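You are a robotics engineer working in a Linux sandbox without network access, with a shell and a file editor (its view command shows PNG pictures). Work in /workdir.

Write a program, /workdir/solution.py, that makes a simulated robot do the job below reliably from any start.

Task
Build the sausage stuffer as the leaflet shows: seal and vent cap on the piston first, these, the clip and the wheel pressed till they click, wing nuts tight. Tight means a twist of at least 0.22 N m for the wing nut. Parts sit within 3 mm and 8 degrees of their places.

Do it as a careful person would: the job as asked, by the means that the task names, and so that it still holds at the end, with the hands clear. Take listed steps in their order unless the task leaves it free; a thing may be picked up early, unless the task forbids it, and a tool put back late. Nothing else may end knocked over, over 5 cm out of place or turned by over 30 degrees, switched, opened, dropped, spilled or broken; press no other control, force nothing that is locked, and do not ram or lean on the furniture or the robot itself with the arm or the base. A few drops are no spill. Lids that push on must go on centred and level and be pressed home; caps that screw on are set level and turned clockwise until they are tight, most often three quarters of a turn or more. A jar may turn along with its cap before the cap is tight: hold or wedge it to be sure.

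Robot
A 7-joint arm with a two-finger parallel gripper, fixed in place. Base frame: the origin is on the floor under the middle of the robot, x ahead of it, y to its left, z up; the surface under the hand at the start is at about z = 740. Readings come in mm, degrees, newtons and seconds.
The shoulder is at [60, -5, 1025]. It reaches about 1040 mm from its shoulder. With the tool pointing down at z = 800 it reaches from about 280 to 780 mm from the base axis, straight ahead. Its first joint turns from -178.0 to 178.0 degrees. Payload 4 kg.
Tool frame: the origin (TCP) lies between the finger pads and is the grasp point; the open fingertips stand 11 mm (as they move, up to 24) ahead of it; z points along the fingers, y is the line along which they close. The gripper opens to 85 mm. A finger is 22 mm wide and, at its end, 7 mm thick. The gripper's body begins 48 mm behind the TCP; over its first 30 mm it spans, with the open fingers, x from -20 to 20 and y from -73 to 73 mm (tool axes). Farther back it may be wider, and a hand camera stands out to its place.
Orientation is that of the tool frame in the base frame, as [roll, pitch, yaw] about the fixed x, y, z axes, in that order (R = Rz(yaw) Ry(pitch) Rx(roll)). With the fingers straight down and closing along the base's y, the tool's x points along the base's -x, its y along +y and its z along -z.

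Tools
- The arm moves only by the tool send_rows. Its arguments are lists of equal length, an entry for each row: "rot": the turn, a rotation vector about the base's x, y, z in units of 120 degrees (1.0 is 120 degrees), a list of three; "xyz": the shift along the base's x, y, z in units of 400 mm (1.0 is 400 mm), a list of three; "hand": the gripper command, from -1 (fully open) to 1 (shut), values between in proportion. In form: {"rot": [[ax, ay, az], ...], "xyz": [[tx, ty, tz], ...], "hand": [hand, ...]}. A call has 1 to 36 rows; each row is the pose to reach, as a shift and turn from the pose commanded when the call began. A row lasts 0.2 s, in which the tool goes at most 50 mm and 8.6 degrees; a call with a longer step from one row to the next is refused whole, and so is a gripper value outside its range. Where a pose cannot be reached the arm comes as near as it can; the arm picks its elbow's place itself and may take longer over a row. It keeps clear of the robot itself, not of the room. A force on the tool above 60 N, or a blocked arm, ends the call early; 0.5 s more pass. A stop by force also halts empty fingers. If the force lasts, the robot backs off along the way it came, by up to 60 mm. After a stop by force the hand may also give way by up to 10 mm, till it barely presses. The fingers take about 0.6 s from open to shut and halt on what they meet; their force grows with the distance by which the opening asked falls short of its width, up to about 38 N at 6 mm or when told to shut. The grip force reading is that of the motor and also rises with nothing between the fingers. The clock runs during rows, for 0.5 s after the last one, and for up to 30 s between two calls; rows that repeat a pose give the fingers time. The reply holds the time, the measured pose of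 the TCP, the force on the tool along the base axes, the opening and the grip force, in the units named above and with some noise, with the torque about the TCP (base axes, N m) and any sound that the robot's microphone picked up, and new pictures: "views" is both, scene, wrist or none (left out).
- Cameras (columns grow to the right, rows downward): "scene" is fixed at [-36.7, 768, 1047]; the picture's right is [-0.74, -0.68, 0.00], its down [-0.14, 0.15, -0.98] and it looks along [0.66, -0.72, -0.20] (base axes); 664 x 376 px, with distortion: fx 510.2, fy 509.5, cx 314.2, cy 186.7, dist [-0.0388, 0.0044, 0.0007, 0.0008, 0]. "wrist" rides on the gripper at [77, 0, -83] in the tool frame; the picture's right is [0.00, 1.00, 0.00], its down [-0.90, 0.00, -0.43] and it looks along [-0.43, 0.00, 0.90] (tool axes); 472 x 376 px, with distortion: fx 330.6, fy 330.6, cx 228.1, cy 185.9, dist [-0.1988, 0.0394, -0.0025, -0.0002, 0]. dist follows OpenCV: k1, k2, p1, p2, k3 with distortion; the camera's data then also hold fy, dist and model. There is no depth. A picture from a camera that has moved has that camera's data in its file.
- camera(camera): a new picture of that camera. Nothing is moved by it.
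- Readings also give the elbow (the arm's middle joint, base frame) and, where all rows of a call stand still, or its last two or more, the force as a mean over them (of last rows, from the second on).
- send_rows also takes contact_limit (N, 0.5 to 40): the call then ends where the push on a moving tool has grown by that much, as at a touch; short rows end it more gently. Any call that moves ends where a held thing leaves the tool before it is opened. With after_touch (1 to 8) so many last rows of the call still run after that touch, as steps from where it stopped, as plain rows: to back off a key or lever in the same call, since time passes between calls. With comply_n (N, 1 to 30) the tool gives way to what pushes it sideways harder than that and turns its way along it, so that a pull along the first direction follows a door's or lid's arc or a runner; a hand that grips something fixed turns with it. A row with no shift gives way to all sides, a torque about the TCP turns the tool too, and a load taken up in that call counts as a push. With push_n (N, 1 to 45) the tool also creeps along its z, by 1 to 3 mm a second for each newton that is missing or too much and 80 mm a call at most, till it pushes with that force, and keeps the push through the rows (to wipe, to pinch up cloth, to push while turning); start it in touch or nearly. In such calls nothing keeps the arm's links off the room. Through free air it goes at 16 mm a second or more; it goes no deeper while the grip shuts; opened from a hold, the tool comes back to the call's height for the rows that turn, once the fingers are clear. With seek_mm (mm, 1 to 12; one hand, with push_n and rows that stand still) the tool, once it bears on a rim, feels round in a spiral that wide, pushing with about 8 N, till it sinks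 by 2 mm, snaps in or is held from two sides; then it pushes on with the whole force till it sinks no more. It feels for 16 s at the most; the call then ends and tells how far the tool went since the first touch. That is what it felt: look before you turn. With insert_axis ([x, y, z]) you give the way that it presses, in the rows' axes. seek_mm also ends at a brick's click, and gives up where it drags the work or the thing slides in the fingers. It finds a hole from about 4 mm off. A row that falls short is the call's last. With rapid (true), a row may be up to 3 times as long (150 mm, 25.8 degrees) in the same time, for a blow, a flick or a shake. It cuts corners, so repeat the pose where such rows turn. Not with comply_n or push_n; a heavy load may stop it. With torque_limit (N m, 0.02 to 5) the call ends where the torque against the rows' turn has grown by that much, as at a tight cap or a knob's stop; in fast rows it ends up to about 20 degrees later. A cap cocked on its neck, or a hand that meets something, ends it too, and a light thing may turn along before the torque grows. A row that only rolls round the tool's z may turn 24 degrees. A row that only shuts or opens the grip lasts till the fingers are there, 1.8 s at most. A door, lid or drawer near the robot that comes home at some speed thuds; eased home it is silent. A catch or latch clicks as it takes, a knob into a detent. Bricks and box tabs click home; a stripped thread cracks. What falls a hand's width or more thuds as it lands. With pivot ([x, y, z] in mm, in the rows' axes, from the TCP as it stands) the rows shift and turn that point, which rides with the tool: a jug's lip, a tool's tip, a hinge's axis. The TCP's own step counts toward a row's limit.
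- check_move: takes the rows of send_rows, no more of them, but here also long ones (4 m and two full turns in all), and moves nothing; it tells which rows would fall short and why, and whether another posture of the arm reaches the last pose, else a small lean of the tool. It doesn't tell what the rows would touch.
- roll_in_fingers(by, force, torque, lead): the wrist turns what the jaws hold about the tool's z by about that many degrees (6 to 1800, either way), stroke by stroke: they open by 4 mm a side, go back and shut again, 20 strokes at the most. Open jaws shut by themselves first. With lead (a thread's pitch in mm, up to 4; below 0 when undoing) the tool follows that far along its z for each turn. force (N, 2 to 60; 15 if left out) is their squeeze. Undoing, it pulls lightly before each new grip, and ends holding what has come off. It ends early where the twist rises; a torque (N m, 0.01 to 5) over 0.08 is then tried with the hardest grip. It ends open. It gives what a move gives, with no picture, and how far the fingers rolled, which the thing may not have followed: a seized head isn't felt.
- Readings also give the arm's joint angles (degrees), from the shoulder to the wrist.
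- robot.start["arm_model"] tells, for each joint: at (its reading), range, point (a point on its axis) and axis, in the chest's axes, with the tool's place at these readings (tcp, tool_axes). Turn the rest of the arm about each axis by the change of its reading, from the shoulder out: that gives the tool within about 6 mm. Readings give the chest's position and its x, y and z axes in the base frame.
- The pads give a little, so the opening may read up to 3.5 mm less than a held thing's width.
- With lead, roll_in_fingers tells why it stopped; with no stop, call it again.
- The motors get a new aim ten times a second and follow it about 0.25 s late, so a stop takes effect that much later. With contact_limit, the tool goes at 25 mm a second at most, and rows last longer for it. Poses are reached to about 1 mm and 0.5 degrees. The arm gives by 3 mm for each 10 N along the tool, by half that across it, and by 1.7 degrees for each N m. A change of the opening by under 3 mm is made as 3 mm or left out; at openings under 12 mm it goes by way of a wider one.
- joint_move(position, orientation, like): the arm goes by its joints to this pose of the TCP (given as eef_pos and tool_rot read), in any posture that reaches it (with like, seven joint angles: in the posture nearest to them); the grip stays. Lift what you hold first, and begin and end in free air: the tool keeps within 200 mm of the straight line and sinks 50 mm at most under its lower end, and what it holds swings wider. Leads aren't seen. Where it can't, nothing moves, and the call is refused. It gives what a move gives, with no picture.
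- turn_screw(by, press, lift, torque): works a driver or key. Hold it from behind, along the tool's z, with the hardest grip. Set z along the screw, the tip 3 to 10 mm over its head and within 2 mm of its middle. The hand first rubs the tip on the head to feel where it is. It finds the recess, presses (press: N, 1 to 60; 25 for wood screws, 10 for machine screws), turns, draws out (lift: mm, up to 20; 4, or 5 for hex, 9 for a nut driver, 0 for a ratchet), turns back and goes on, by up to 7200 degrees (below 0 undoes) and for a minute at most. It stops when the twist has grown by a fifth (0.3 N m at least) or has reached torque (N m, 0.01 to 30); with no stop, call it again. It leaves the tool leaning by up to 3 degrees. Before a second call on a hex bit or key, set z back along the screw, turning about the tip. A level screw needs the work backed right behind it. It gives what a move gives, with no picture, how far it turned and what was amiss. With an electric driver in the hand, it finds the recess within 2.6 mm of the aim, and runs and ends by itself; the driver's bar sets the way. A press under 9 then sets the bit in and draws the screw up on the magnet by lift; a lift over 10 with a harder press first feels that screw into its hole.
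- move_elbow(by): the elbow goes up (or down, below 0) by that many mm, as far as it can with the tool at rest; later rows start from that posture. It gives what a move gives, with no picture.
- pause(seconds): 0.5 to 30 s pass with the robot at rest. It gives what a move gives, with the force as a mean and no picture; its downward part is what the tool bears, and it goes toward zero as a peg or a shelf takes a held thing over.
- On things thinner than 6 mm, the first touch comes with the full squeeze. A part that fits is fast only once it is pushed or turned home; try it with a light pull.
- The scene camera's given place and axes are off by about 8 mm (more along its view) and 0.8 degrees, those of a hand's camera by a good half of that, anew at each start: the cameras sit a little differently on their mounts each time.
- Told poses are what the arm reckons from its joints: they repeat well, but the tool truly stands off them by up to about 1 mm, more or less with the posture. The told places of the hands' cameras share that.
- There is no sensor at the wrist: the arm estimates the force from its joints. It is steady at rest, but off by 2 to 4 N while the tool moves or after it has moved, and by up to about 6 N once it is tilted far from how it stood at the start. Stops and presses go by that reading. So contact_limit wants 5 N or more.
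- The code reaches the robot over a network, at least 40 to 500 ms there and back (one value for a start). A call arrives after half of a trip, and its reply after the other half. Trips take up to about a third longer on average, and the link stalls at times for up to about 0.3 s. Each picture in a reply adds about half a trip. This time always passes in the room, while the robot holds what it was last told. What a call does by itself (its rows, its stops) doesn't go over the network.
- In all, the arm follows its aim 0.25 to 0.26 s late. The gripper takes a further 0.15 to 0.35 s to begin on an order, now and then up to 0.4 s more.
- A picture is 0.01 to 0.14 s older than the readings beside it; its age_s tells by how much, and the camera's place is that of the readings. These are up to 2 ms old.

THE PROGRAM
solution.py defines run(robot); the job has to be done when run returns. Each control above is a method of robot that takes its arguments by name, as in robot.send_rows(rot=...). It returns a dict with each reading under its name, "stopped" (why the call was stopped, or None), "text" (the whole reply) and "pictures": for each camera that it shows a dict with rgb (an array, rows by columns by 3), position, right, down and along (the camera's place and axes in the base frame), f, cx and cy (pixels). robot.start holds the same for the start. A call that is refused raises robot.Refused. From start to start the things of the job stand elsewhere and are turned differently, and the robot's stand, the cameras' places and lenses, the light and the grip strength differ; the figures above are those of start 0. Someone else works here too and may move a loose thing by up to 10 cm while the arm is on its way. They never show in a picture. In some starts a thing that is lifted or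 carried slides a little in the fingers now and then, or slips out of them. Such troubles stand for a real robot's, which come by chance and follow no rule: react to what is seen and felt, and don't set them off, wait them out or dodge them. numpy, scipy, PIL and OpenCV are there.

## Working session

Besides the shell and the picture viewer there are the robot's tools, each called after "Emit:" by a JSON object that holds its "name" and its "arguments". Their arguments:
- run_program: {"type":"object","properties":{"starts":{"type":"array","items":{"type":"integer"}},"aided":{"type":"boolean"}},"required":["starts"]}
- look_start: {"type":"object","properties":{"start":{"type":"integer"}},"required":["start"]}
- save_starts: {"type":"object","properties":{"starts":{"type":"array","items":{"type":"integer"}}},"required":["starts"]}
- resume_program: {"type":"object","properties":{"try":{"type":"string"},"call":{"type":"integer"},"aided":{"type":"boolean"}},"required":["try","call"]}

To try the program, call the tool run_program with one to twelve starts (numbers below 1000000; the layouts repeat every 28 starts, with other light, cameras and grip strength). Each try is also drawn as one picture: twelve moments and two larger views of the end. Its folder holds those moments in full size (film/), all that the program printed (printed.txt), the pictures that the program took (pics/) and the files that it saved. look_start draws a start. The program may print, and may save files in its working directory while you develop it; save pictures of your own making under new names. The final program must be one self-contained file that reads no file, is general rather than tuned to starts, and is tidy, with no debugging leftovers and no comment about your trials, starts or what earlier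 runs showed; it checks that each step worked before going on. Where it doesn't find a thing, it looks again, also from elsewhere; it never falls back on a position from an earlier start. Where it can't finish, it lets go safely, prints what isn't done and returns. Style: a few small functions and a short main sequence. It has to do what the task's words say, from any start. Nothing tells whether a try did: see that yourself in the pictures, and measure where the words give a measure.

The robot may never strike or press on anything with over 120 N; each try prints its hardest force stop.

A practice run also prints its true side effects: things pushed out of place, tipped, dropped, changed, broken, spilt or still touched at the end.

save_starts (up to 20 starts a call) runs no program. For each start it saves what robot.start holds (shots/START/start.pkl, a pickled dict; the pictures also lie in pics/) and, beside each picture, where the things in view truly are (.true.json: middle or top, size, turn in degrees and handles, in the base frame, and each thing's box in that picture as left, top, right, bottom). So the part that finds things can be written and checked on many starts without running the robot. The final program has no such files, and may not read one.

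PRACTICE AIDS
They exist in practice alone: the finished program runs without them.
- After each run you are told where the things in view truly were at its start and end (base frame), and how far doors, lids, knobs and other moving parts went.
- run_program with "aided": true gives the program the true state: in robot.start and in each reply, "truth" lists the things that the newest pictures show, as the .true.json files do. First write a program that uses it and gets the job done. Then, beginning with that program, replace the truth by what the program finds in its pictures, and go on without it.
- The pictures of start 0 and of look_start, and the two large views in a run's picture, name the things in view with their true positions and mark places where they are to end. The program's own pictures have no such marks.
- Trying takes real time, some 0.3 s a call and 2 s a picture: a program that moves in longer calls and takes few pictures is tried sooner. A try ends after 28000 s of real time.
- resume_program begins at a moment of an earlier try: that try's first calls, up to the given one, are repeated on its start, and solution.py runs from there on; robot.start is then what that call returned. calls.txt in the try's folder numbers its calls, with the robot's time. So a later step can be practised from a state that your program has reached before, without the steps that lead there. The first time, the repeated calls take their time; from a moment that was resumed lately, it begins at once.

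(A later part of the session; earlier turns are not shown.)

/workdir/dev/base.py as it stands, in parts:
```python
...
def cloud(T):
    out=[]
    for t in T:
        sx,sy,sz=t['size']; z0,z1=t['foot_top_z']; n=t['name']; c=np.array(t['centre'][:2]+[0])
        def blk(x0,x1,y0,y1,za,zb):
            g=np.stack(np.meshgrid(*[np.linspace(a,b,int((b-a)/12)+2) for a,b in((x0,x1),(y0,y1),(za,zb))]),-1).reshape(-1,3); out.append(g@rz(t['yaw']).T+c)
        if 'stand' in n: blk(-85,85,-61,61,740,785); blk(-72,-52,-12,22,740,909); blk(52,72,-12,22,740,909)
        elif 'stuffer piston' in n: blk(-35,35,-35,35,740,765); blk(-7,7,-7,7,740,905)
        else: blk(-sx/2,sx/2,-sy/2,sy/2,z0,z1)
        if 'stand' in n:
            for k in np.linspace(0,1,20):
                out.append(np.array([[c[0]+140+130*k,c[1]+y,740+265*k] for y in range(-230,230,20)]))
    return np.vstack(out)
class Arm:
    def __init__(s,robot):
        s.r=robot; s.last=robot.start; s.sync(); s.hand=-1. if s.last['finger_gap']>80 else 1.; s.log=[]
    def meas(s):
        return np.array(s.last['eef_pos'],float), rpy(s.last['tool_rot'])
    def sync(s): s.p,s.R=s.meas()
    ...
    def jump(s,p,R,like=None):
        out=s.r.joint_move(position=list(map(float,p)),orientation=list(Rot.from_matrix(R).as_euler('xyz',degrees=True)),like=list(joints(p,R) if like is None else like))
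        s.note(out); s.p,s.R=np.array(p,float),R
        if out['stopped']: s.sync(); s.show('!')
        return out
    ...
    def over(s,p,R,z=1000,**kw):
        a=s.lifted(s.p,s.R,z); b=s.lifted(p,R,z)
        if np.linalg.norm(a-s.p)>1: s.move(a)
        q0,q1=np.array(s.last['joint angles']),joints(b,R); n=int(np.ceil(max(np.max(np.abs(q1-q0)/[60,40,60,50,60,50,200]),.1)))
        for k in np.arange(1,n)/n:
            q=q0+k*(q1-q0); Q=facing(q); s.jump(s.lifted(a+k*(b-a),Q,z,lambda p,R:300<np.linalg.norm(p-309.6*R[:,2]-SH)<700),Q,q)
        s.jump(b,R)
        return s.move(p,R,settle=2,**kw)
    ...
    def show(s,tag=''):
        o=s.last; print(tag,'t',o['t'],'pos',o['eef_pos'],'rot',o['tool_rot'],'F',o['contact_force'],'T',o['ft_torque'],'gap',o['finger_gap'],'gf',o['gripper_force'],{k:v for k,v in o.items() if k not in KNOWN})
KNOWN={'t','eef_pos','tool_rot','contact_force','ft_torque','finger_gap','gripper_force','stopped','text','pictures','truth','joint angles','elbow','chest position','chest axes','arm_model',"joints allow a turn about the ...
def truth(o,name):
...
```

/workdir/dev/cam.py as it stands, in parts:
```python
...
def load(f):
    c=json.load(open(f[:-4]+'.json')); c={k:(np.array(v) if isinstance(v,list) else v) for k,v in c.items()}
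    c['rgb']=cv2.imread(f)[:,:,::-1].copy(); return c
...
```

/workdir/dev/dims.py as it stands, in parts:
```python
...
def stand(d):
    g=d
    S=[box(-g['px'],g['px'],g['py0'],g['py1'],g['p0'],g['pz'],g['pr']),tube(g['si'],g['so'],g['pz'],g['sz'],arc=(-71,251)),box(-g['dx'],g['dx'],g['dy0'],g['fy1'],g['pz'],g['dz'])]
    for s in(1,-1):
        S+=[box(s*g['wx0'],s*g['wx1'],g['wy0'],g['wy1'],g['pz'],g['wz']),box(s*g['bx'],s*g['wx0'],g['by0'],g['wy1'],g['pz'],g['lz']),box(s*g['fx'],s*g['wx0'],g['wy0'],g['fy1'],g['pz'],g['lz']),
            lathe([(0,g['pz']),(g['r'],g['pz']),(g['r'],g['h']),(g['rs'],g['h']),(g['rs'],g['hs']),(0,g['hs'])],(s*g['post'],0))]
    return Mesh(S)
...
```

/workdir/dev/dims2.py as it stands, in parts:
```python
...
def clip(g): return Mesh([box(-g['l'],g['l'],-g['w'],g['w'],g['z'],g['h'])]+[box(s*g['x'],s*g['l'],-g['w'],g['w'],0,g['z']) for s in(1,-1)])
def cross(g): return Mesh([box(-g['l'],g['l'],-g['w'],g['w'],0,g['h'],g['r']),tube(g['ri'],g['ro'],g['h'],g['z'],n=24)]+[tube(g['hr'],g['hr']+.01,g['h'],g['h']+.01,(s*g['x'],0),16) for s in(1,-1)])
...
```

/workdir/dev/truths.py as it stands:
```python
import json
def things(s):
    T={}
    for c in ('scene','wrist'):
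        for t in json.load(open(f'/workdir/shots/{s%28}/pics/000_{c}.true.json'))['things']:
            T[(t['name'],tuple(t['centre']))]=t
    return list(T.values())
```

View /workdir/tmp/a.png

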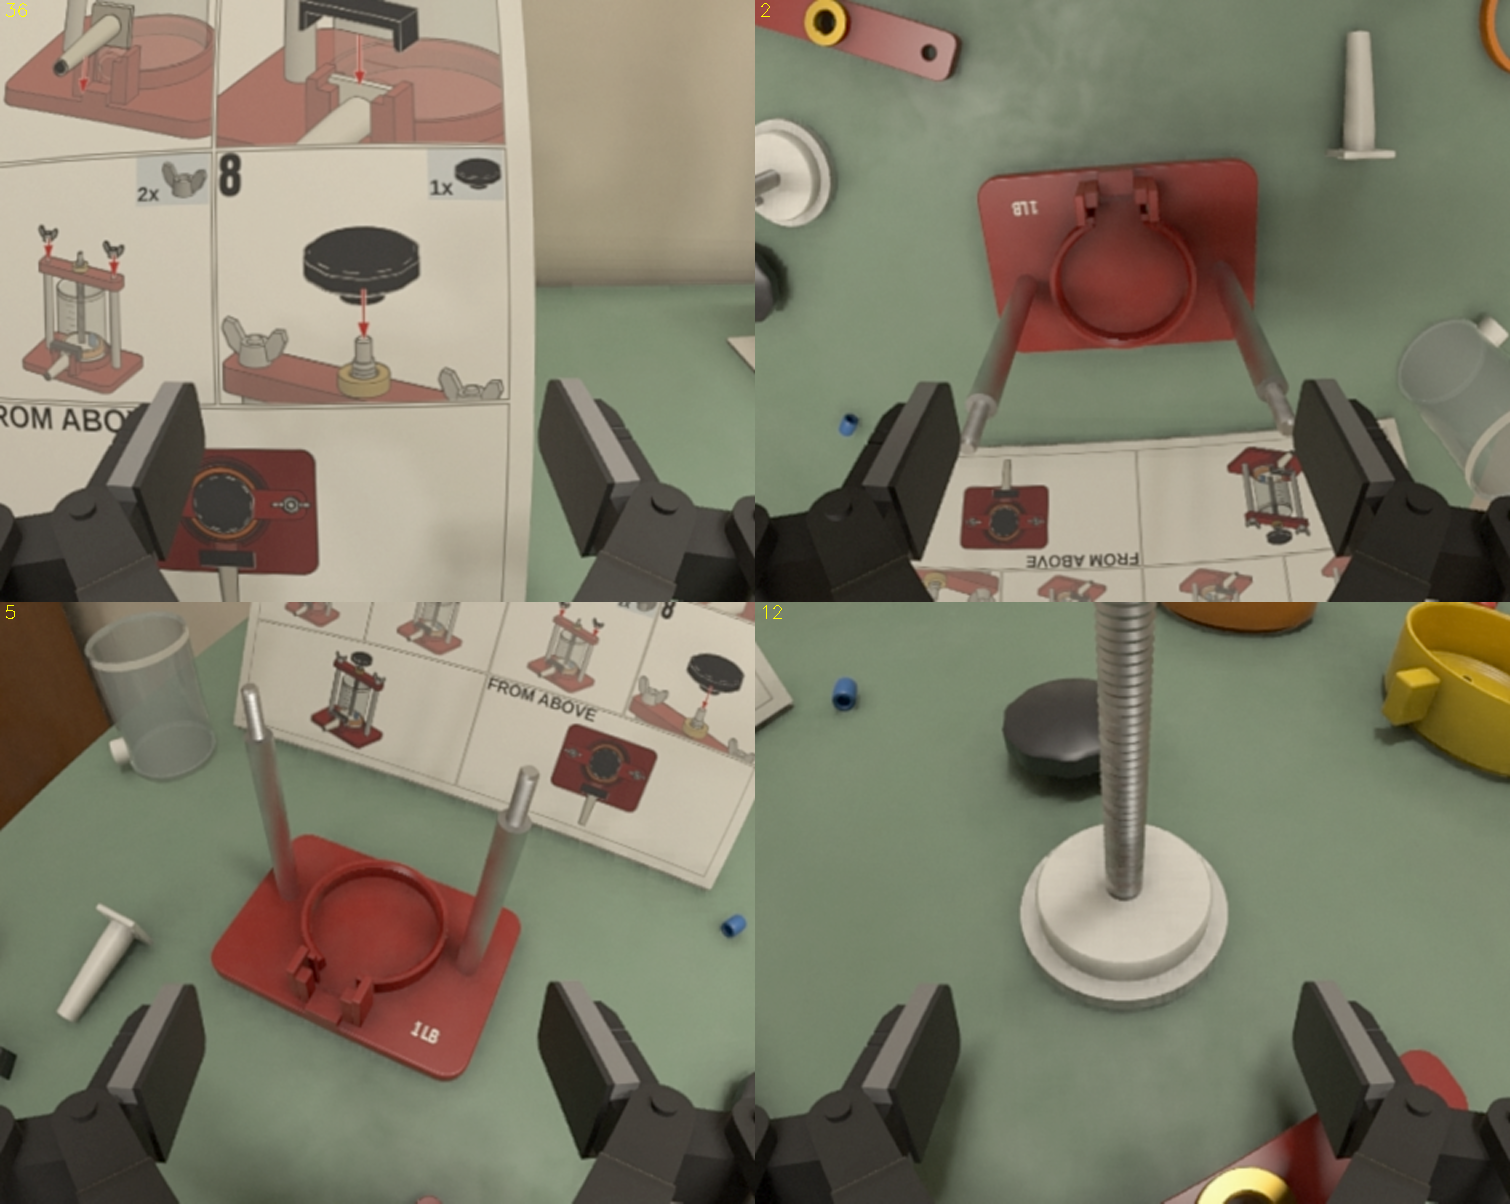

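```bash
cd /workdir; df -h . | tail -1; mkdir -p src; cat > src/a_geometry.py <<'EOF'
"""Builds the sausage stuffer: finds each part with the hand camera, carries it to its seat and checks it."""
from dataclasses import dataclass
from functools import cache
from itertools import product

import cv2
import numpy as np
from numpy.linalg import inv, norm
from scipy.spatial.transform import Rotation


class Trouble(Exception):
    """A step did not work out."""


# ---------------------------------------------------------------- poses (4 x 4; mm and degrees)

def frame(at=(0, 0, 0), rpy=(0, 0, 0)):
    pose = np.eye(4)
    pose[:3, :3], pose[:3, 3] = Rotation.from_euler('xyz', rpy, degrees=True).as_matrix(), at
    return pose


def twist(step):
    """The pose of a shift (first three numbers) and a rotation vector (last three)."""
    pose = np.eye(4)
    pose[:3, :3], pose[:3, 3] = Rotation.from_rotvec(step[3:], degrees=True).as_matrix(), step[:3]
    return pose


def change(old, new):
    """The shift and rotation vector, in base axes, that lead from one pose to another."""
    turn = Rotation.from_matrix(new[:3, :3] @ old[:3, :3].T).as_rotvec(degrees=True)
    return np.r_[new[:3, 3] - old[:3, 3], turn]


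def moved(pose, step):
    """The pose shifted, and turned about its own origin, in base axes."""
    new = twist(step) @ pose
    new[:3, 3] = pose[:3, 3] + step[:3]
    return new


def put(pose, points):
    return np.asarray(points) @ pose[:3, :3].T + pose[:3, 3]


def up(pose, height):
    return frame((0, 0, height)) @ pose


def spin(angle):
    return frame(rpy=(0, 0, angle))


def hand(yaw, tilt):
    """The fingers point down, tilted toward the heading yaw; the camera is on that side."""
    return frame(rpy=(180, -tilt, yaw))


def grid(*axes):
    return np.stack(np.meshgrid(*axes, indexing='ij'), -1)


# ---------------------------------------------------------------- shapes

def lathe(profile, at=(0, 0), sides=24, arc=(0, 360)):
    a = np.radians(np.linspace(*arc, sides + 1))
    return np.array([np.c_[at[0] + r * np.cos(a), at[1] + r * np.sin(a), 0 * a + z] for r, z in profile])


def tube(inner, outer, z0, z1, **more):
    return lathe([(inner, z0), (outer, z0), (outer, z1), (inner, z1), (inner, z0)], **more)


def prism(corners, z0, z1):
    rim = np.array([*corners, corners[0]], float)
    hub = 0 * rim + rim[:-1].mean(0)
    return np.array([np.c_[xy, 0 * xy[:, 0] + z] for xy, z in ((hub, z0), (rim, z0), (rim, z1), (hub, z1))])


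def box(x0, x1, y0, y1, z0, z1, r=0):
    (x0, x1), (y0, y1) = sorted((x0, x1)), sorted((y0, y1))
    centres = (x1 - r, y1 - r), (x0 + r, y1 - r), (x0 + r, y0 + r), (x1 - r, y0 + r)
    return prism([(x + r * np.cos(a), y + r * np.sin(a)) for k, (x, y) in enumerate(centres)
                  for a in (k + np.linspace(0, 1, 5 if r else 1)) * np.pi / 2], z0, z1)


def turned(solid, rpy, at=(0, 0, 0)):
    return put(frame(at, rpy), solid)


class Mesh:
    """Solids made of four-sided faces, which can tell their visible edges and what they hide."""

    def __init__(self, *solids):
        quads, edges, sides = [], [], []
        for solid in solids:
            q = np.stack([solid[:-1, :-1], solid[:-1, 1:], solid[1:, 1:], solid[1:, :-1]], 2)
            index = sum(map(len, quads)) + np.arange(q[..., 0, 0].size).reshape(q.shape[:2])
            quads.append(q.reshape(-1, 4, 3))
            edges += [q[:, :, :2].reshape(-1, 2, 3), q[:, :, ::3].reshape(-1, 2, 3)]
            sides += [np.c_[index.ravel(), np.roll(index, 1, axis).ravel()] for axis in (0, 1)]
        self.quads, self.edges, self.sides = np.vstack(quads), np.vstack(edges), np.vstack(sides)
        self.corners = self.quads.reshape(-1, 3)
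        normals = np.cross(self.quads[:, 2] - self.quads[:, 0], self.quads[:, 3] - self.quads[:, 1])
        self.normals = normals / norm(normals, axis=1, keepdims=True)
        self.lengths = norm(self.edges[:, 1] - self.edges[:, 0], axis=1)
        self.sharp = self.normals[self.sides].prod(1).sum(1) < 0.8

    @cache
    def surface(self, spacing):
        points = []
        for a, b, c, d in self.quads:
            spans = max(norm(b - a), norm(c - d)), max(norm(d - a), norm(c - b))
            s, t = grid(*(np.linspace(0, 1, int(span / spacing) + 2) for span in spans)).reshape(-1, 2, 1).swapaxes(0, 1)
            points.append((1 - t) * (a + s * (b - a)) + t * (d + s * (c - d)))
        return np.vstack(points)

    def facing(self, eye):
        return ((eye - self.quads[:, 0]) * self.normals).sum(1) > 0

    def outline(self, eye, spacing):
        """Points along the silhouette and the sharp edges that face the eye, and the edges' directions."""
        front = self.facing(eye)[self.sides]
        shown = np.flatnonzero((front[:, 0] != front[:, 1]) | self.sharp & front.any(1))
        ends = np.cumsum(self.lengths[shown])
        marks = np.arange(spacing / 2, ends[-1], spacing)
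        which = np.searchsorted(ends, marks)
        a, b = self.edges[shown[which]].swapaxes(0, 1)
        along = (b - a) / norm(b - a, axis=1, keepdims=True)
        return b - along * (ends[which] - marks)[:, None], along

    def hides(self, eye, points):
        front = self.facing(eye)
        rays, normals, points = self.quads[front] - eye, self.normals[front], points - eye
        behind = points @ normals.T < (normals * rays[:, 0]).sum(1) - 0.4
        for k in range(4):
            behind &= points @ np.cross(rays[:, k], rays[:, k - 1]).T >= -1e-3
        return behind.any(1)


EOF
cat > src/b_robot.py <<'EOF'
# ---------------------------------------------------------------- the robot

TABLE = 740
CRUISE = TABLE + 205                     # the hand and its load travel above this height
SHOULDER = np.array([60, 0, 1025])
UPPER_ARM, FOREARM, WRIST = 420.8, 314.4, 309.6
LENS, LENS_AXIS = np.array([77, 0, -83]), np.array([-0.43, 0, 0.903])
OPEN = 85


def fingertip(gap):
    """How far the fingertips stand ahead of the TCP at that opening."""
    return np.sqrt(57.15 ** 2 - (gap / 2 - 6.2) ** 2) - 33.15


@cache
def gripper(gap, whole=True):
    """The hand in the tool frame; if not whole, only what the hand camera sees of it."""
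    tip, half = fingertip(gap), gap / 2
    fingers = [box(-11.3, 11.3, side * half, side * (half + thick), tip - 38, tip - back)
               for side in (1, -1) for thick, back in ((7.5, 0), (14, 5))]
    links = box(-20, 20, -half - 31, half + 31, -95, tip - 38)
    body = [box(-40, 40, -40, 40, -145, -100), box(-62, -28, -15, 15, -120, -82), box(35, 98, -16, 16, -125, -80),
            box(-46, 46, -46, 46, -355, -145), box(40, 80, -47, 47, -170, -135)]
    return Mesh(*fingers, links, *body * whole)


def wrist(pose):
    return put(pose, (0, 0, -WRIST)) - SHOULDER


def joints(pose):
    """The joint angles that reach the pose with the elbow up."""
    x, y, z = wrist(pose)
    span = np.clip(norm((x, y, z)), UPPER_ARM - FOREARM + 1, UPPER_ARM + FOREARM - 1)
    swing = np.degrees(np.arctan2(y, x))
    bend = np.degrees(np.arccos((span ** 2 - UPPER_ARM ** 2 - FOREARM ** 2) / (2 * UPPER_ARM * FOREARM)))
    lean = np.degrees(np.arctan2(np.hypot(x, y), z)
                      - np.arccos((span ** 2 + UPPER_ARM ** 2 - FOREARM ** 2) / (2 * span * UPPER_ARM)))
    rest = frame(rpy=(0, lean + bend, swing)).T @ pose
    a, b, c = Rotation.from_matrix(rest[:3, :3]).as_euler('ZYZ', degrees=True)
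    return np.array([swing, lean, 0, bend, -a, b, 180 - c % 360])


def posture(q):
    """The pose of the tool at these joint angles."""
    upper = frame(SHOULDER, (0, q[1], q[0])) @ frame((0, 0, UPPER_ARM), (0, 0, -q[2]))
    lower = frame(rpy=(0, q[3], 0)) @ frame((0, 0, FOREARM), (0, 0, -q[4]))
    return upper @ lower @ frame(rpy=(0, q[5], 0)) @ frame((0, 0, WRIST), (0, 0, 180 - q[6]))


def strain(pose):
    """How near the pose is to the arm's limits; 1 or more is out of reach."""
    q = joints(pose)
    return max(abs(q[3] - 81) / 59, abs(q[4]) / 115, abs(q[5] - 62) / 50, abs(q[6]) / 165, abs(q[0]) / 110)


def cruising(pose, load=None):
    """The pose raised until the hand and its load (points in the tool frame) are above all parts."""
    points = gripper(0).corners if load is None else np.vstack([gripper(0).corners, load])
    return up(pose, max(0, CRUISE - put(pose, points)[:, 2].min()))


def drawn_in(pose):
    """The pose drawn toward the robot as far as the arm's length demands."""
    x, y, z = wrist(pose)
    excess = max(0, 1 - np.sqrt(722 ** 2 - z ** 2) / np.hypot(x, y))
    return frame((-x * excess, -y * excess, 0)) @ pose


class Arm:
    """Moves the robot; all steps are reckoned from the measured pose."""

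    def __init__(self, robot):
        self.robot, self.opening, self.load = robot, OPEN, None
        self.note(robot.start)

    def note(self, reply):
        self.reply, self.pose, self.gap = reply, frame(reply['eef_pos'], reply['tool_rot']), reply['finger_gap']
        return reply['stopped']

    def rows(self, steps, **options):
        steps = np.array(steps, float)
        return self.note(self.robot.send_rows(xyz=(steps[:, :3] / 400).tolist(), rot=(steps[:, 3:] / 120).tolist(),
                                              hand=[1 - 2 * self.opening / OPEN] * len(steps), **options))

    def shift(self, step, pace=40, **options):
        """Goes straight by that step, at most pace mm a row; tells why it stopped early, if so."""
        count = int(max(norm(step[:3]) / pace, norm(step[3:]) / 6)) + 1
        for done in range(0, count, 34):
            marks = np.arange(1, min(34, count - done) + 1)
            if self.rows(np.outer([*marks, marks[-1]], step) / count, **options):
                return self.reply['stopped']

    def move(self, pose, pace=40, **options):
        if self.shift(change(self.pose, pose), pace, **options) or norm(change(self.pose, pose)) > 8:
            raise Trouble('the hand was held up on its way')

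    def hop(self, pose, like):
        angles = Rotation.from_matrix(pose[:3, :3]).as_euler('xyz', degrees=True)
        if self.note(self.robot.joint_move(position=pose[:3, 3].tolist(), orientation=angles.tolist(), like=like.tolist())):
            raise Trouble('the arm met something')

    def travel(self, pose):
        """Goes straight up, across by the joints, and straight down to the pose."""
        start, end = (drawn_in(cruising(p, self.load)) for p in (self.pose, pose))
        if start[2, 3] > self.pose[2, 3] + 2:
            self.move(start)
        now, then = np.array(self.reply['joint angles']), joints(end)
        hops = int(np.max(np.abs(then - now) / (45, 35, 60, 45, 50, 40, 170))) + 1
        for q in np.linspace(now, then, hops + 1)[1:-1]:
            self.hop(drawn_in(cruising(posture(q), self.load)), q)
        self.hop(end, then)
        self.move(pose)

    def grip(self, opening):
        self.opening = min(opening, OPEN)
        self.rows(np.zeros((3, 6)))


EOF
cat > src/c_parts.py <<'EOF'
# ---------------------------------------------------------------- the kit

@dataclass(eq=False)
class Grip:
    pose: np.ndarray                     # of the tool, in the part's frame
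    width: float
    cost: float


def grips(width, spot, depth, yaws, tilts, rest=np.eye(4)):
    """Grips on a resting part whose pads reach down to the spot and bear on it for depth mm above."""
    pad = grid(np.arange(-11, 12), [0], fingertip(width) - np.arange(38)).reshape(-1, 3)
    found = []
    for yaw, tilt in product(yaws, tilts):
        points = put(hand(yaw, tilt), pad)
        low = points[:, 2].min()
        x, y, _ = points[points[:, 2] < low + depth].mean(0)
        pose = inv(rest) @ frame(np.subtract(spot, (x, y, low))) @ hand(yaw, tilt)
        found.append(Grip(pose, width, abs(tilt - tilts[0]) / 40))
    return found


@dataclass(eq=False)
class Part:
    name: str
    mesh: Mesh
    rest: np.ndarray                     # its pose when it lies at the table's origin
    grips: list                          # grips that can seat it
    turns: int = 1                       # how many times a full turn brings it back onto itself
    host: 'Part' = None
    seat: np.ndarray = None              # its place in the host's frame
    entry: float = 0                     # how far above its seat it is still clear of everything


ROUND = range(0, 360, 15)
UPRIGHT = np.eye(4)
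CAP_REST, NOZZLE_REST = frame((8, 0, 6.3), (0, -90, 0)), frame((0, 0, 15.7), (8, 0, 0))
WING = (7, 2), (13.4, 5.1), (17.9, 14.8), (16.4, 18.9), (10.9, 18.5), (7, 10.7)

STAND = Part('stand', Mesh(
    box(-84.1, 84.1, -69.7, 51.1, 2.3, 13.1, 13), tube(40, 44.2, 13.1, 23, sides=40, arc=(-71, 251)),
    box(-10.1, 10.1, -69.7, -56.2, 13.1, 22.3),
    *(solid for s in (1, -1) for solid in (
        box(s * 16.8, s * 21.9, -63.5, -47.6, 13.1, 49.3), box(s * 12.8, s * 16.8, -50.3, -47.6, 13.1, 44.3),
        box(s * 10.4, s * 16.8, -63.5, -56.2, 13.1, 44.3),
        lathe([(0, 13.1), (7, 13.1), (7, 141.6), (3.8, 141.6), (3.8, 169), (0, 169)], (s * 62, 0))))),
    UPRIGHT, grips(44, (0, -55.5, 22), 26, [90], (25, 35, 15, 45)))
PISTON = Part('piston', Mesh(
    lathe([(0, 0), (35.3, 0), (35.3, 8.4), (27.9, 8.4), (27.9, 19.1), (0, 19.1)], sides=48),
    lathe([(0, 19.1), (5.8, 19.1), (5.8, 152.3), (4.1, 152.3), (4.1, 164), (0, 164)]),
    tube(0, 2.8, 19.1, 27, at=(19.4, 0))[:4]),
    UPRIGHT, grips(11.6, (0, 0, 124), 28, ROUND, (15, 0, 30, 45)), 1, STAND, frame((0, 0, 17)), 116)
SEAL = Part('seal', Mesh(tube(29.9, 35.3, 0, 9.5, sides=48)),
            UPRIGHT, grips(70.6, (0, 0, 1.5), 8, ROUND, [55]), 24, PISTON, frame((0, 0, 9)), 160)
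CAP = Part('vent cap', Mesh(lathe([(0, 10), (3.2, 10), (3.2, 0), (6.3, 0), (6.3, 15), (5.3, 16), (0, 16)])),
           CAP_REST, grips(12.6, (-4, 0, 1.2), 8, [0], (55, 45), CAP_REST)
           + grips(12.6, (-4, 0, 1.2), 8, [180], (-42,), CAP_REST), 24, PISTON, frame((19.4, 0, 20)), 10)
BARREL = Part('barrel', Mesh(
    tube(36, 39, 108, 115, sides=48), turned(tube(7, 10.7, 37, 49.7), (90, 0, 0), (0, 0, 18)),
    lathe([(0, 0), (38.6, 0), (38.6, 108), (0, 108)], sides=48)),
    UPRIGHT, grips(78, (0, 0, 87), 28, ROUND, (0, 15, 30, 45)), 1, STAND, frame((0, 0, 14)), 40)
NOZZLE = Part('nozzle', Mesh(
    turned(box(-15.7, 15.7, -15.5, 15.5, -1.9, 1.9), (90, 0, 0)),
    turned(lathe([(0, 1.9), (9.6, 1.9), (6.7, 70), (0, 70)]), (90, 0, 0))),
    NOZZLE_REST, grips(17.6, (0, -29, 3), 14, [90], (25, 35, 45), NOZZLE_REST), 1, STAND, frame((0, -53.3, 32)), 36)
CLIP = Part('clip', Mesh(box(-25.5, 25.5, -7.8, 7.8, 12, 16.2), *(box(s * 23, s * 25.5, -7.8, 7.8, 0, 12) for s in (1, -1))),
            UPRIGHT, grips(51.5, (0, 0, 2), 14, (90, 270), (35, 45)), 2, STAND, frame((0, -55.5, 37.7)), 15)
CROSSHEAD = Part('crosshead', Mesh(
    box(-76, 76, -13.8, 13.8, 0, 14, 9), tube(7.2, 12.9, 14, 22),
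    *(tube(4.5, 4.51, 14, 14.01, at=(x, 0), sides=16) for x in (62, -62))),
    UPRIGHT, grips(27.6, (0, 0, 3), 11, (0, 180), (0, 15, 30)), 2, STAND, frame((0, 0, 142.3)), 42)
NUTS = [Part('wing nut', Mesh(lathe([(4, 0), (7.7, 0), (7.2, 10.7), (4, 10.7), (4, 0)]),
                              *(turned(prism(WING, -1.6, 1.6), (90, 0, yaw)) for yaw in (0, 180))),
             UPRIGHT, grips(15.2, (0, 0, 2), 9, (0, 180), [0]), 24, STAND, frame((x, 0, 156.3)), 16) for x in (62, -62)]
WHEEL = Part('wheel', Mesh(tube(0, 12, 0, 13.5)[:4], lathe([(0, 13.5), (29, 13.5), (29, 22.5), (0, 25)], sides=12)),
             UPRIGHT, grips(56, (0, 0, 10), 12, range(15, 360, 30), (0, 15, 30)), 12, PISTON, frame((0, 0, 153)), 14)
KIT = [STAND, SEAL, CAP, BARREL, NOZZLE, CLIP, PISTON, CROSSHEAD, *NUTS, WHEEL]


EOF
cat > src/d_vision.py <<'EOF'
# ---------------------------------------------------------------- pictures

class Shot:
    """A picture of the hand camera, with the pose and opening of the hand that took it."""

    def __init__(self, picture, tool, gap, mount):
        self.picture, self.tool, self.gap = picture, tool, gap
        self.image = cv2.GaussianBlur(picture['rgb'].astype(np.float32), (0, 0), 0.7)
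        self.camera = np.eye(4)
        self.camera[:3] = np.transpose([picture[key] for key in ('right', 'down', 'along', 'position')])
        self.camera = self.camera @ mount

    def pixels(self, points):
        """Where points of the camera's frame lie in the picture."""
        x, y = np.moveaxis(np.clip(points[..., :2] / np.maximum(points[..., 2:], 1), -1.2, 1.2), -1, 0)
        p, (k1, k2, p1, p2, _) = self.picture, self.picture['dist']
        r = x * x + y * y
        gain = 1 + k1 * r + k2 * r * r
        return np.stack([p['cx'] + p['f'] * (x * gain + 2 * p1 * x * y + p2 * (r + 2 * x * x)),
                         p['cy'] + p['fy'] * (y * gain + p1 * (r + 2 * y * y) + 2 * p2 * x * y)], -1)

    def shows(self, pixels):
        return ((pixels > 3) & (pixels < np.array(self.image.shape[1::-1]) - 4)).all(-1)

    def edges(self, part, pose, others):
        """The part's visible edge points, their pixels and the edges' normals in the picture."""
        view = inv(self.camera) @ pose
        eye = inv(view)[:3, 3]
        scale = norm(eye) / self.picture['f']
        points, along = part.mesh.outline(eye, 3 * scale)
        pixels = self.pixels(put(view, points))
        along = self.pixels(put(view, points + along * scale)) - pixels
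        seen = self.shows(pixels) & (norm(along, axis=1) > 0.3)
        blinds = [(gripper(round(self.gap), False), self.tool)]
        blinds += [(other.mesh, at) for other, at in {**others, part: pose}.items() if other is not BARREL]
        for mesh, at in blinds:
            seen[seen] = ~mesh.hides(put(inv(at), self.camera[:3, 3]), put(inv(at) @ pose, points[seen]))
        return points[seen], pixels[seen], along[seen, ::-1] * (1, -1) / norm(along[seen], axis=1, keepdims=True)

    def sample(self, image, pixels):
        return cv2.remap(image, pixels.astype(np.float32), None, cv2.INTER_CUBIC, borderMode=cv2.BORDER_REPLICATE)

    def seek(self, pixels, normals, reach):
        """How far along each normal the likeliest edge lies, and how strong it is."""
        marks = np.arange(-reach - 1, reach + 1.1, 0.5)
        lines = pixels[:, None] + marks[:, None] * normals[:, None]
        shade = sum(self.sample(self.image, lines + normals[:, None, ::-1] * (side, -side)) for side in (-1.2, 0, 1.2)) / 3
        slope = norm(shade[:, 2:] - shade[:, :-2], axis=2) / np.sqrt(shade[:, 1:-1].mean(2).clip(0) + 20)
        a, b, c, marks = slope[:, :-2], slope[:, 1:-1], slope[:, 2:], marks[2:-2]
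        merit = np.where((b >= a) & (b > c), np.sqrt(b) * np.exp(-(marks / reach) ** 2), 0)
        best = np.arange(len(pixels)), merit.argmax(1)
        a, b, c = a[best], b[best], c[best]
        return marks[best[1]] + (a - c) / np.minimum(a - 2 * b + c, -1e-6) / 4, np.where(merit[best] > 0, b, 0)


def fit(part, shots, place, spread, reaches, others):
    """Finds the numbers x, each about zero within its spread, at which the part's edges at the pose place(x, shot)
    lie on those of the pictures. Also tells what share of its edges were found there."""
    x, spread = np.zeros(len(spread)), np.array(spread, float)
    for reach in reaches:
        rows = [np.zeros((0, len(x) + 2))]
        for shot in shots:
            points, pixels, normals = shot.edges(part, place(x * spread, shot), others)
            if len(points):
                nudged = (inv(shot.camera) @ place((x + dx) * spread, shot) for dx in np.eye(len(x)) / 100)
                slopes = [100 * ((shot.pixels(put(view, points)) - pixels) * normals).sum(1) for view in nudged]
                rows.append(np.column_stack([*slopes, *shot.seek(pixels, normals, reach)]))
        *slopes, offsets, strengths = np.vstack(rows).T
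        slopes, trust, step = np.array(slopes), np.minimum(strengths / 0.6, 1) ** 2, 0 * x
        for k in range(6):
            weights = trust / (1 + ((offsets - step @ slopes) / (reach / (3 + k) + 0.15)) ** 2) / 4
            step = np.linalg.solve(slopes * weights @ slopes.T + np.eye(len(x)), slopes * weights @ offsets - x)
        x += step
    return x * spread, (trust * np.exp(-(offsets - step @ slopes) ** 2)).sum() / (len(trust) + 10)


SLIDING = 20, 20, 0, 0, 0, 20            # how a part can be off on the table: along x, y, z and about them
FINE = 6, 4, 3, 2, 2


def align(part, pose, shots, others, spread=SLIDING, reaches=FINE):
    """The pose near the given one that the pictures show, and how well they show it (0 to 1)."""
    step, match = fit(part, shots, lambda x, shot: moved(pose, x), spread, reaches, others)
    return moved(pose, step), match


def calibrate(pose, shots):
    """The stand's pose, and the error in the camera's told place, from views of the stand."""
    def place(x, shot):
        return shot.camera @ inv(twist(x[6:])) @ inv(shot.camera) @ moved(pose, x[:6])
    x, match = fit(STAND, shots, place, SLIDING + (8, 8, 8, 1, 1, 1), (14, 12, 10, 8, 6, 4, 3, 2, 2), {})
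    return moved(pose, x[:6]), twist(x[6:]), match


EOF
cat src/a_geometry.py src/b_robot.py src/c_parts.py src/d_vision.py > dev/lib.py
cd dev; python3 - <<'EOF'
from lib import *
import pickle,time
for y,t in ((0,0),(30,55),(-100,30),(170,-40)):
    T=frame((500,200,800))@hand(y,t); q=joints(T); print(q.round(1),np.abs(posture(q)-T).max().round(5),strain(T))
M=pickle.load(open('../runs/010_start9/meta.pkl','rb'))
S=[Shot(m['cam'],frame(m['p'],m['r']),85,np.eye(4)) for m in M[:7]]
t=time.time(); T,fix,m=calibrate(frame((650,300,740),(0,0,-89)),S); print(T[:3,3],change(np.eye(4),fix).round(2),m,time.time()-t)
t=time.time(); print(len(STAND.mesh.surface(1.5)),len(gripper(30).surface(6)),time.time()-t)
EOF
```

```text
/dev/vda        252G  1.6G   80G   2% /
[ 24.4  40.6   0.   97.6   0.   41.7 -24.4] 0.0 0.4056574536594056
[  18.4   53.9    0.   146.2 -170.1   74.7 -175.9] 0.0 1.4795322105586008
[  37.    54.6    0.    75.1   20.7   74.3 -147. ] 0.0 0.8908034027155516
[ 43.9  40.5   0.  127.5 112.3  34.1  17.3] 0.0 0.9762446349705808
[650.76829767 300.0559333  740.        ] [-0.94  0.21 -9.02 -0.32 -0.06  0.63] 0.7205653871852823 0.4469425678253174
84242 11474 0.03442025184631348
```

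```bash
cd /workdir; python3 - <<'EOF'
s=open('src/b_robot.py').read()
s=s.replace("""    return np.array([swing, lean, 0, bend, -a, b, 180 - c % 360])""","""    if abs(a) > 90:
        a, b, c = a - np.copysign(180, a), -b, c + 180
    return np.array([swing, lean, 0, bend, -a, b, 180 - c % 360])""")
s=s.replace("return max(abs(q[3] - 81) / 59, abs(q[4]) / 115, abs(q[5] - 62) / 50, abs(q[6]) / 165, abs(q[0]) / 110)","return max(abs(q[3] - 81) / 59, abs(q[5]) / 110, abs(q[6]) / 160)")
open('src/b_robot.py','w').write(s)
EOF
cat > src/e_plan.py <<'EOF'
# ---------------------------------------------------------------- room to move

CORNER, CELLS = np.array([-500, -700]), (1700, 1800)         # of the height maps, whose cells are 1 mm wide


def cells(points):
    return tuple(np.clip((points[:, :2] - CORNER).round().astype(int), 0, np.subtract(CELLS, 1)).T)


class Room:
    """Height maps of the table with the given parts on it: one with a tight margin, one with a wide one."""

    def __init__(self, clutter, poses):
        heights = clutter.copy()
        for part, pose in poses.items():
            points = put(pose, part.mesh.surface(1.5))
            np.maximum.at(heights, cells(points), points[:, 2].astype(np.float32))
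        self.tight = cv2.dilate(heights, cv2.getStructuringElement(cv2.MORPH_ELLIPSE, (7, 7)))
        self.wide = cv2.dilate(heights, np.ones((25, 25)))

    def cost(self, pose, opening, load=None):
        """How awkward it is to bring the hand straight down to the pose; infinite if it cannot be done."""
        if strain(pose) >= 1:
            return np.inf
        worst = max(strain(between(pose, cruising(pose, load), share)) for share in (0, 0.3, 0.6, 1))
        points = put(pose, gripper(round(opening)).surface(6))
        where = cells(points)
        if worst >= 1 or (points[:, 2] < self.tight[where]).any():
            return np.inf
        return worst ** 6 + np.sqrt((points[:, 2] < self.wide[where] + 8).sum()) / 30


def between(old, new, share):
    return moved(old, change(old, new) * share)


def best(options, cost):
    """The cheapest of the options, or None if none is possible."""
    costs = [cost(option) for option in options]
    return options[np.argmin(costs)] if np.isfinite(min(costs)) else None


def viewpoint(room, target, distance, yaw, tilt):
    """A pose from which the hand camera faces the target, as near to the wish as there is room for."""
    heading = np.degrees(np.arctan2(target[1], target[0] - SHOULDER[0]))
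    wishes = product((0, 30, -30, 60, -60, 120, -120), (0, 15, -15, 30, -30, 45), (0, 40, 90))
    for turn, lean, back in sorted(wishes, key=lambda wish: norm(np.divide(wish, (30, 15, 50)))):
        pose = frame(target) @ hand(heading + yaw + turn, tilt + lean) @ frame(-LENS - LENS_AXIS * (distance + back))
        if room.cost(up(pose, -15), OPEN) < 1 and strain(pose) < 1:
            return pose
    raise Trouble('there is no room to look')


EOF
cat > dev/dbg.py <<'EOF'

# ======== development helpers
import pickle, time, json
TRUE_NAME={'stand':'stuffer stand','piston':'stuffer piston','seal':'piston seal','vent cap':'vent cap','barrel':'stuffer barrel','nozzle':'stuffing nozzle','clip':'nozzle clip','crosshead':'stuffer crosshead','wing nut':'wing nut','wheel':'hand wheel'}
def true_poses(T):
    out={}
    for p in KIT:
        c=[t for t in T if t['name']==TRUE_NAME[p.name]]
        if p in NUTS: c=sorted(c,key=lambda t:t['centre'][1])[NUTS.index(p):]
        if not c: continue
        t=c[0]; off={'stand':9,'barrel':5.5,'nozzle':33.7}.get(p.name,0)
        out[p]=frame((*t['centre'][:2],TABLE),(0,0,t['yaw']))@frame((0,off,0))@p.rest
    return out
def true_clutter(T):
    H=np.full(CELLS,TABLE,np.float32)
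    for t in T:
        if t['name']=='stuffer stand':
            x,y=(np.array(t['centre'][:2])-CORNER).astype(int); H[x+150:x+300,y-215:y+215]=1005
        elif t['name'] not in TRUE_NAME.values():
            x,y=(np.array(t['centre'][:2])-CORNER).astype(int); r=int(max(t['size'][:2])/2); H[x-r:x+r,y-r:y+r]=t['foot_top_z'][1]
    return H
def fmt(T): return '[%.1f %.1f %.1f | %.1f %.1f %.1f]'%(*T[:3,3],*Rotation.from_matrix(T[:3,:3]).as_euler('xyz',degrees=True))
KNOWN={'t','eef_pos','tool_rot','contact_force','ft_torque','finger_gap','gripper_force','stopped','text','pictures','truth','joint angles','elbow','chest position','chest axes','arm_model',"joints allow a turn about the tool's z of"}
def show(o,tag=''):
    print(tag,'t',o['t'],o['eef_pos'],o['tool_rot'],'F',o['contact_force'],'T',o['ft_torque'],'gap',o['finger_gap'],'gf',o['gripper_force'],o['stopped'] or '',{k:v for k,v in o.items() if k not in KNOWN} or '')
def tell(o,*names):
    for t in o.get('truth',[]):
        if any(TRUE_NAME[n]==t['name'] for n in names): print('   true',{k:v for k,v in t.items() if k not in('box','size')})
def overlay(shot,poses,scale=2,only=None):
    im=(255*(shot.picture['rgb'][:,:,::-1]/255.)**.75).astype(np.uint8); im=cv2.resize(im,None,fx=scale,fy=scale,interpolation=cv2.INTER_CUBIC)
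    for p,T in poses.items():
        if only and p not in only: continue
        for u in shot.edges(p,T,poses)[1]: cv2.circle(im,tuple(np.round((u+.5)*scale-.5).astype(int)),0,(255,255,0),2 if scale>2 else 1)
    return im
def tile(ims,cols,f='/workdir/tmp/a.png'):
    H=max(i.shape[0] for i in ims);W=max(i.shape[1] for i in ims)
    ims=[np.pad(i,((0,H-i.shape[0]+2),(0,W-i.shape[1]+2),(0,0))) for i in ims]
    while len(ims)%cols: ims.append(np.zeros_like(ims[0]))
    cv2.imwrite(f,np.vstack([np.hstack(ims[i:i+cols]) for i in range(0,len(ims),cols)]))
EOF
cat src/[a-e]_*.py dev/dbg.py > dev/lib.py
cd dev; cat > feas.py <<'EOF'
from lib import *
from truths import things
import sys
for s in range(28):
    T=things(s); P=true_poses(T); C=true_clutter(T)
    S=P[STAND]; d=lambda p:norm(p[:2]-SHOULDER[:2])
    far=max(d(put(S,(x,0,0))) for x in(62,-62)); need=max(0,far-665,d(S[:3,3])-635)
    u=(SHOULDER-S[:3,3])*[1,1,0]; u/=norm(u); S=P[STAND]=frame(u*need)@S
    out=[]
    for p in KIT[1:]:
        if p not in P: out.append(p.name+'?'); continue
        goal=P[p.host]@p.seat
        rest={k:v for k,v in P.items() if k is not p and not (p is PISTON and k in(SEAL,CAP))}
        R=Room(C,rest); o=lambda g:min(85,g.width+14)
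        ld=lambda g:put(inv(g.pose),p.mesh.corners)
        a=[R.cost(P[p]@g.pose,o(g),ld(g)) for g in p.grips]
        b=[min(R.cost(goal@spin(360*k/p.turns)@g.pose,min(85,g.width+8),ld(g)) for k in range(p.turns)) for g in p.grips]
        c=np.min(np.add(a,b)+[g.cost for g in p.grips])
        out.append('%s %s'%(p.name[-4:], '%.1f'%c if np.isfinite(c) else ('PICK' if not np.isfinite(min(a)) else '')+('SEAT' if not np.isfinite(min(b)) else '')+'!!'))
        P[p]=goal
        if p is PISTON: P[SEAL]=goal@SEAL.seat; P[CAP]=goal@CAP.seat
    print(s,'slide %.0f'%need,' '.join(out),flush=True)
EOF
time python3 feas.py
```

```text
0 slide 0 seal 1.1  cap PICKSEAT!! rrel 2.0 zzle 1.0 clip 1.3 ston 0.2 head 1.3  nut 1.4  nut 1.5 heel 0.2
1 slide 39 seal 0.7  cap SEAT!! rrel !! zzle 0.9 clip 1.2 ston 0.5 head 1.4  nut 1.6  nut 1.5 heel 0.4
2 slide 0 seal 1.0  cap SEAT!! rrel 1.2 zzle 0.9 clip 0.8 ston 0.2 head 1.2  nut 1.6  nut 1.5 heel 0.2
3 slide 0 seal 0.9  cap PICKSEAT!! rrel 1.0 zzle 0.8 clip PICK!! ston 0.3 head 1.3  nut 1.4  nut 1.6 heel 0.2
4 slide 0 seal 1.9  cap PICKSEAT!! rrel 1.0 zzle 1.0 clip 1.3 ston 0.4 head 1.5  nut 1.5  nut 1.5 heel 1.0
5 slide 0 seal 1.2  cap SEAT!! rrel 1.4 zzle 0.8 clip 1.1 ston 0.6 head 1.3  nut 1.6  nut 1.6 heel 0.4
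6 slide 17 seal 0.9  cap PICKSEAT!! rrel !! zzle 0.8 clip 1.2 ston 0.2 head 1.3  nut 1.4  nut PICK!! heel 0.2
7 slide 29 seal 1.3  cap PICKSEAT!! rrel !! zzle 0.9 clip 1.2 ston 0.9 head 1.3  nut 1.5  nut 2.0 heel 0.4
8 slide 14 seal SEAT!!  cap PICKSEAT!! rrel !! zzle 0.8 clip 0.9 ston 0.7 head 1.5  nut 1.5  nut 1.8 heel 0.3
9 slide 27 seal 1.2  cap PICKSEAT!! rrel !! zzle 0.7 clip 0.8 ston 0.3 head 1.4  nut 1.5  nut 1.8 heel 0.4
10 slide 21 seal 0.7  cap SEAT!! rrel !! zzle 0.8 clip 1.2 ston 0.4 head 1.3  nut PICK!!  nut 1.9 heel 0.8
11 slide 0 seal SEAT!!  cap SEAT!! rrel SEAT!! zzle 1.6 clip 1.2 ston PICK!! head SEAT!!  nut 1.8  nut SEAT!! heel 0.9
12 slide 23 seal 0.7  cap SEAT!! rrel !! zzle 0.8 clip 0.8 ston 0.5 head 1.3  nut 1.5  nut 1.8 heel 0.4
13 slide 75 seal 1.8  cap SEAT!! rrel !! zzle 0.7 clip 1.1 ston 0.9 head PICK!!  nut 1.5  nut 2.0 heel 0.4
14 slide 67 seal 0.8  cap PICKSEAT!! rrel !! zzle 0.9 clip 0.8 ston 0.3 head 1.3  nut PICK!!  nut PICK!! heel 0.4
15 slide 10 seal 0.9  cap SEAT!! rrel !! zzle 0.8 clip 0.9 ston 0.2 head 1.3  nut 1.4  nut 1.9 heel 0.4
16 slide 27 seal 0.7  cap SEAT!! rrel !! zzle 0.7 clip 1.6 ston 0.4 head 1.4  nut 1.5  nut 1.8 heel 0.3
17 slide 0 seal 0.9  cap PICKSEAT!! rrel 1.2 zzle 1.1 clip 1.0 ston 0.3 head 1.3  nut 1.4  nut 1.5 heel 0.4
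18 slide 0 seal 0.9  cap SEAT!! rrel !! zzle 0.8 clip 1.9 ston 0.2 head 1.3  nut 1.4  nut 1.5 heel 0.2
19 slide 0 seal 1.1  cap SEAT!! rrel !! zzle 0.9 clip 0.9 ston 0.2 head 1.4  nut 1.4  nut 1.6 heel 0.4
20 slide 0 seal 0.9  cap PICKSEAT!! rrel !! zzle 0.8 clip 1.3 ston 0.3 head 1.3  nut 1.5  nut 1.5 heel 1.1
21 slide 9 seal 0.8  cap SEAT!! rrel !! zzle 0.8 clip 1.6 ston 0.4 head 1.4  nut 1.5  nut 1.7 heel 0.6
22 slide 0 seal 0.9  cap PICKSEAT!! rrel !! zzle 0.8 clip 0.8 ston 0.3 head 1.3  nut 1.4  nut 1.6 heel 0.4
23 slide 0 seal 1.4  cap PICKSEAT!! rrel PICKSEAT!! zzle 0.9 clip 1.8 ston PICK!! head SEAT!!  nut 1.9  nut SEAT!! heel 0.8
24 slide 0 seal 0.8  cap SEAT!! rrel !! zzle 0.8 clip PICK!! ston 0.4 head 1.2  nut 1.5  nut 1.6 heel 0.2
25 slide 65 seal 1.1  cap PICKSEAT!! rrel !! zzle SEAT!! clip SEAT!! ston 0.2 head 1.4  nut 1.5  nut PICK!! heel 0.5
26 slide 0 seal 1.0  cap PICKSEAT!! rrel !! zzle 0.8 clip 1.0 ston 0.2 head 1.3  nut 1.8  nut 1.5 heel 0.6
27 slide 40 seal 1.3  cap SEAT!! rrel !! zzle 0.8 clip PICK!! ston 0.2 head 1.3  nut 1.5  nut 1.9 heel 0.4
real	0m44.801s
user	1m4.740s
sys	0m0.690s
```

```bash
cd /workdir/dev; python3 - <<'EOF'
from lib import *
from truths import things
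for g in CAP.grips:
    P=put(g.pose,gripper(13,False).quads[:12].reshape(-1,3)); print(fmt(g.pose),P.min(0).round(1),P.max(0).round(1))
    c=put(g.pose,[[11,0,fingertip(12.6)],[-11,0,fingertip(12.6)]]); print(c.round(1))
for s in (11,23,25):
    print(s)
    for t in things(s): print('  ',t['name'],t['centre'],t['size'],t['yaw'])
EOF
```

```text
[17.7 0.0 23.4 | 180.0 35.0 0.0] [ -5.3 -14.   -2.7] [35.  -6.5 41.3]
[[12.9 -0.  -2.6]
 [-5.1 -0.  10. ]]
[19.6 0.0 21.2 | 180.0 45.0 0.0] [ -5.3 -14.   -3.8] [37.5 -6.5 39.1]
[[10.5 -0.  -3.6]
 [-5.1 -0.  12. ]]
[20.1 -0.0 20.4 | 180.0 -48.0 180.0] [-5.3  6.5 -4.1] [38.1 14.  38.2]
[[-5.1  0.  12.5]
 [ 9.6 -0.  -3.8]]
11
   stuffer stand [601.0, 199.0, 824.0] [170.0, 122.0, 169.0] -107.0
   stuffer barrel [636.0, 439.0, 797.0] [78.0, 89.0, 115.0] 137.0
   stuffing nozzle [436.0, 134.0, 751.0] [32.0, 72.0, 32.0] -91.0
   stuffer piston [654.0, 31.0, 822.0] [70.0, 70.0, 164.0] -140.0
   stuffer crosshead [488.0, -21.0, 751.0] [152.0, 28.0, 22.0] -122.0
   nozzle clip [525.0, 381.0, 748.0] [52.0, 17.0, 17.0] 175.0
   piston seal [458.0, 315.0, 745.0] [71.0, 71.0, 10.0] -53.0
   vent cap [381.0, -147.0, 746.0] [13.0, 13.0, 16.0] 116.0
   wing nut [383.0, 397.0, 750.0] [36.0, 17.0, 20.0] 135.0
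   wing nut [378.0, 21.0, 750.0] [36.0, 17.0, 20.0] 113.0
   hand wheel [753.0, -82.0, 752.0] [58.0, 58.0, 25.0] 52.0
   leaflet [854.0, 197.0, 873.0] [420.0, 193.0, 265.0] -89.0
23
   stuffer stand [538.0, 252.0, 824.0] [170.0, 122.0, 169.0] -125.0
   stuffer barrel [572.0, 460.0, 797.0] [78.0, 89.0, 115.0] -50.0
   stuffing nozzle [387.0, 412.0, 751.0] [32.0, 72.0, 32.0] -75.0
   stuffer piston [567.0, 51.0, 822.0] [70.0, 70.0, 164.0] -76.0
   stuffer crosshead [394.0, 75.0, 751.0] [152.0, 28.0, 22.0] -40.0
   nozzle clip [374.0, 279.0, 748.0] [52.0, 17.0, 17.0] -16.0
   piston seal [349.0, 505.0, 745.0] [71.0, 71.0, 10.0] 124.0
   vent cap [479.0, 79.0, 746.0] [13.0, 13.0, 16.0] -95.0
   wing nut [327.0, 45.0, 750.0] [36.0, 17.0, 20.0] 66.0
   wing nut [357.0, -3.0, 750.0] [36.0, 17.0, 20.0] -68.0
   hand wheel [493.0, -34.0, 752.0] [58.0, 58.0, 25.0] 163.0
   yellow sprouting tier [395.0, -169.0, 761.0] [130.0, 110.0, 42.0] 61.0
   orange sprouting tier [571.0, -193.0, 761.0] [130.0, 110.0, 42.0] 11.0
   leaflet [783.0, 268.0, 873.0] [420.0, 193.0, 265.0] -89.0
25
   stuffer stand [712.0, 229.0, 824.0] [170.0, 122.0, 169.0] -89.0
   stuffer barrel [778.0, 442.0, 797.0] [78.0, 89.0, 115.0] -58.0
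   stuffing nozzle [569.0, 324.0, 751.0] [32.0, 72.0, 32.0] -97.0
   stuffer piston [518.0, 187.0, 822.0] [70.0, 70.0, 164.0] -28.0
   stuffer crosshead [579.0, 55.0, 751.0] [152.0, 28.0, 22.0] 46.0
   nozzle clip [496.0, 491.0, 748.0] [52.0, 17.0, 17.0] 93.0
   piston seal [620.0, 460.0, 745.0] [71.0, 71.0, 10.0] 74.0
   vent cap [499.0, 362.0, 746.0] [13.0, 13.0, 16.0] 167.0
   wing nut [671.0, 377.0, 750.0] [36.0, 17.0, 20.0] -116.0
   wing nut [459.0, 33.0, 750.0] [36.0, 17.0, 20.0] 51.0
   hand wheel [772.0, -58.0, 752.0] [58.0, 58.0, 25.0] 46.0
```

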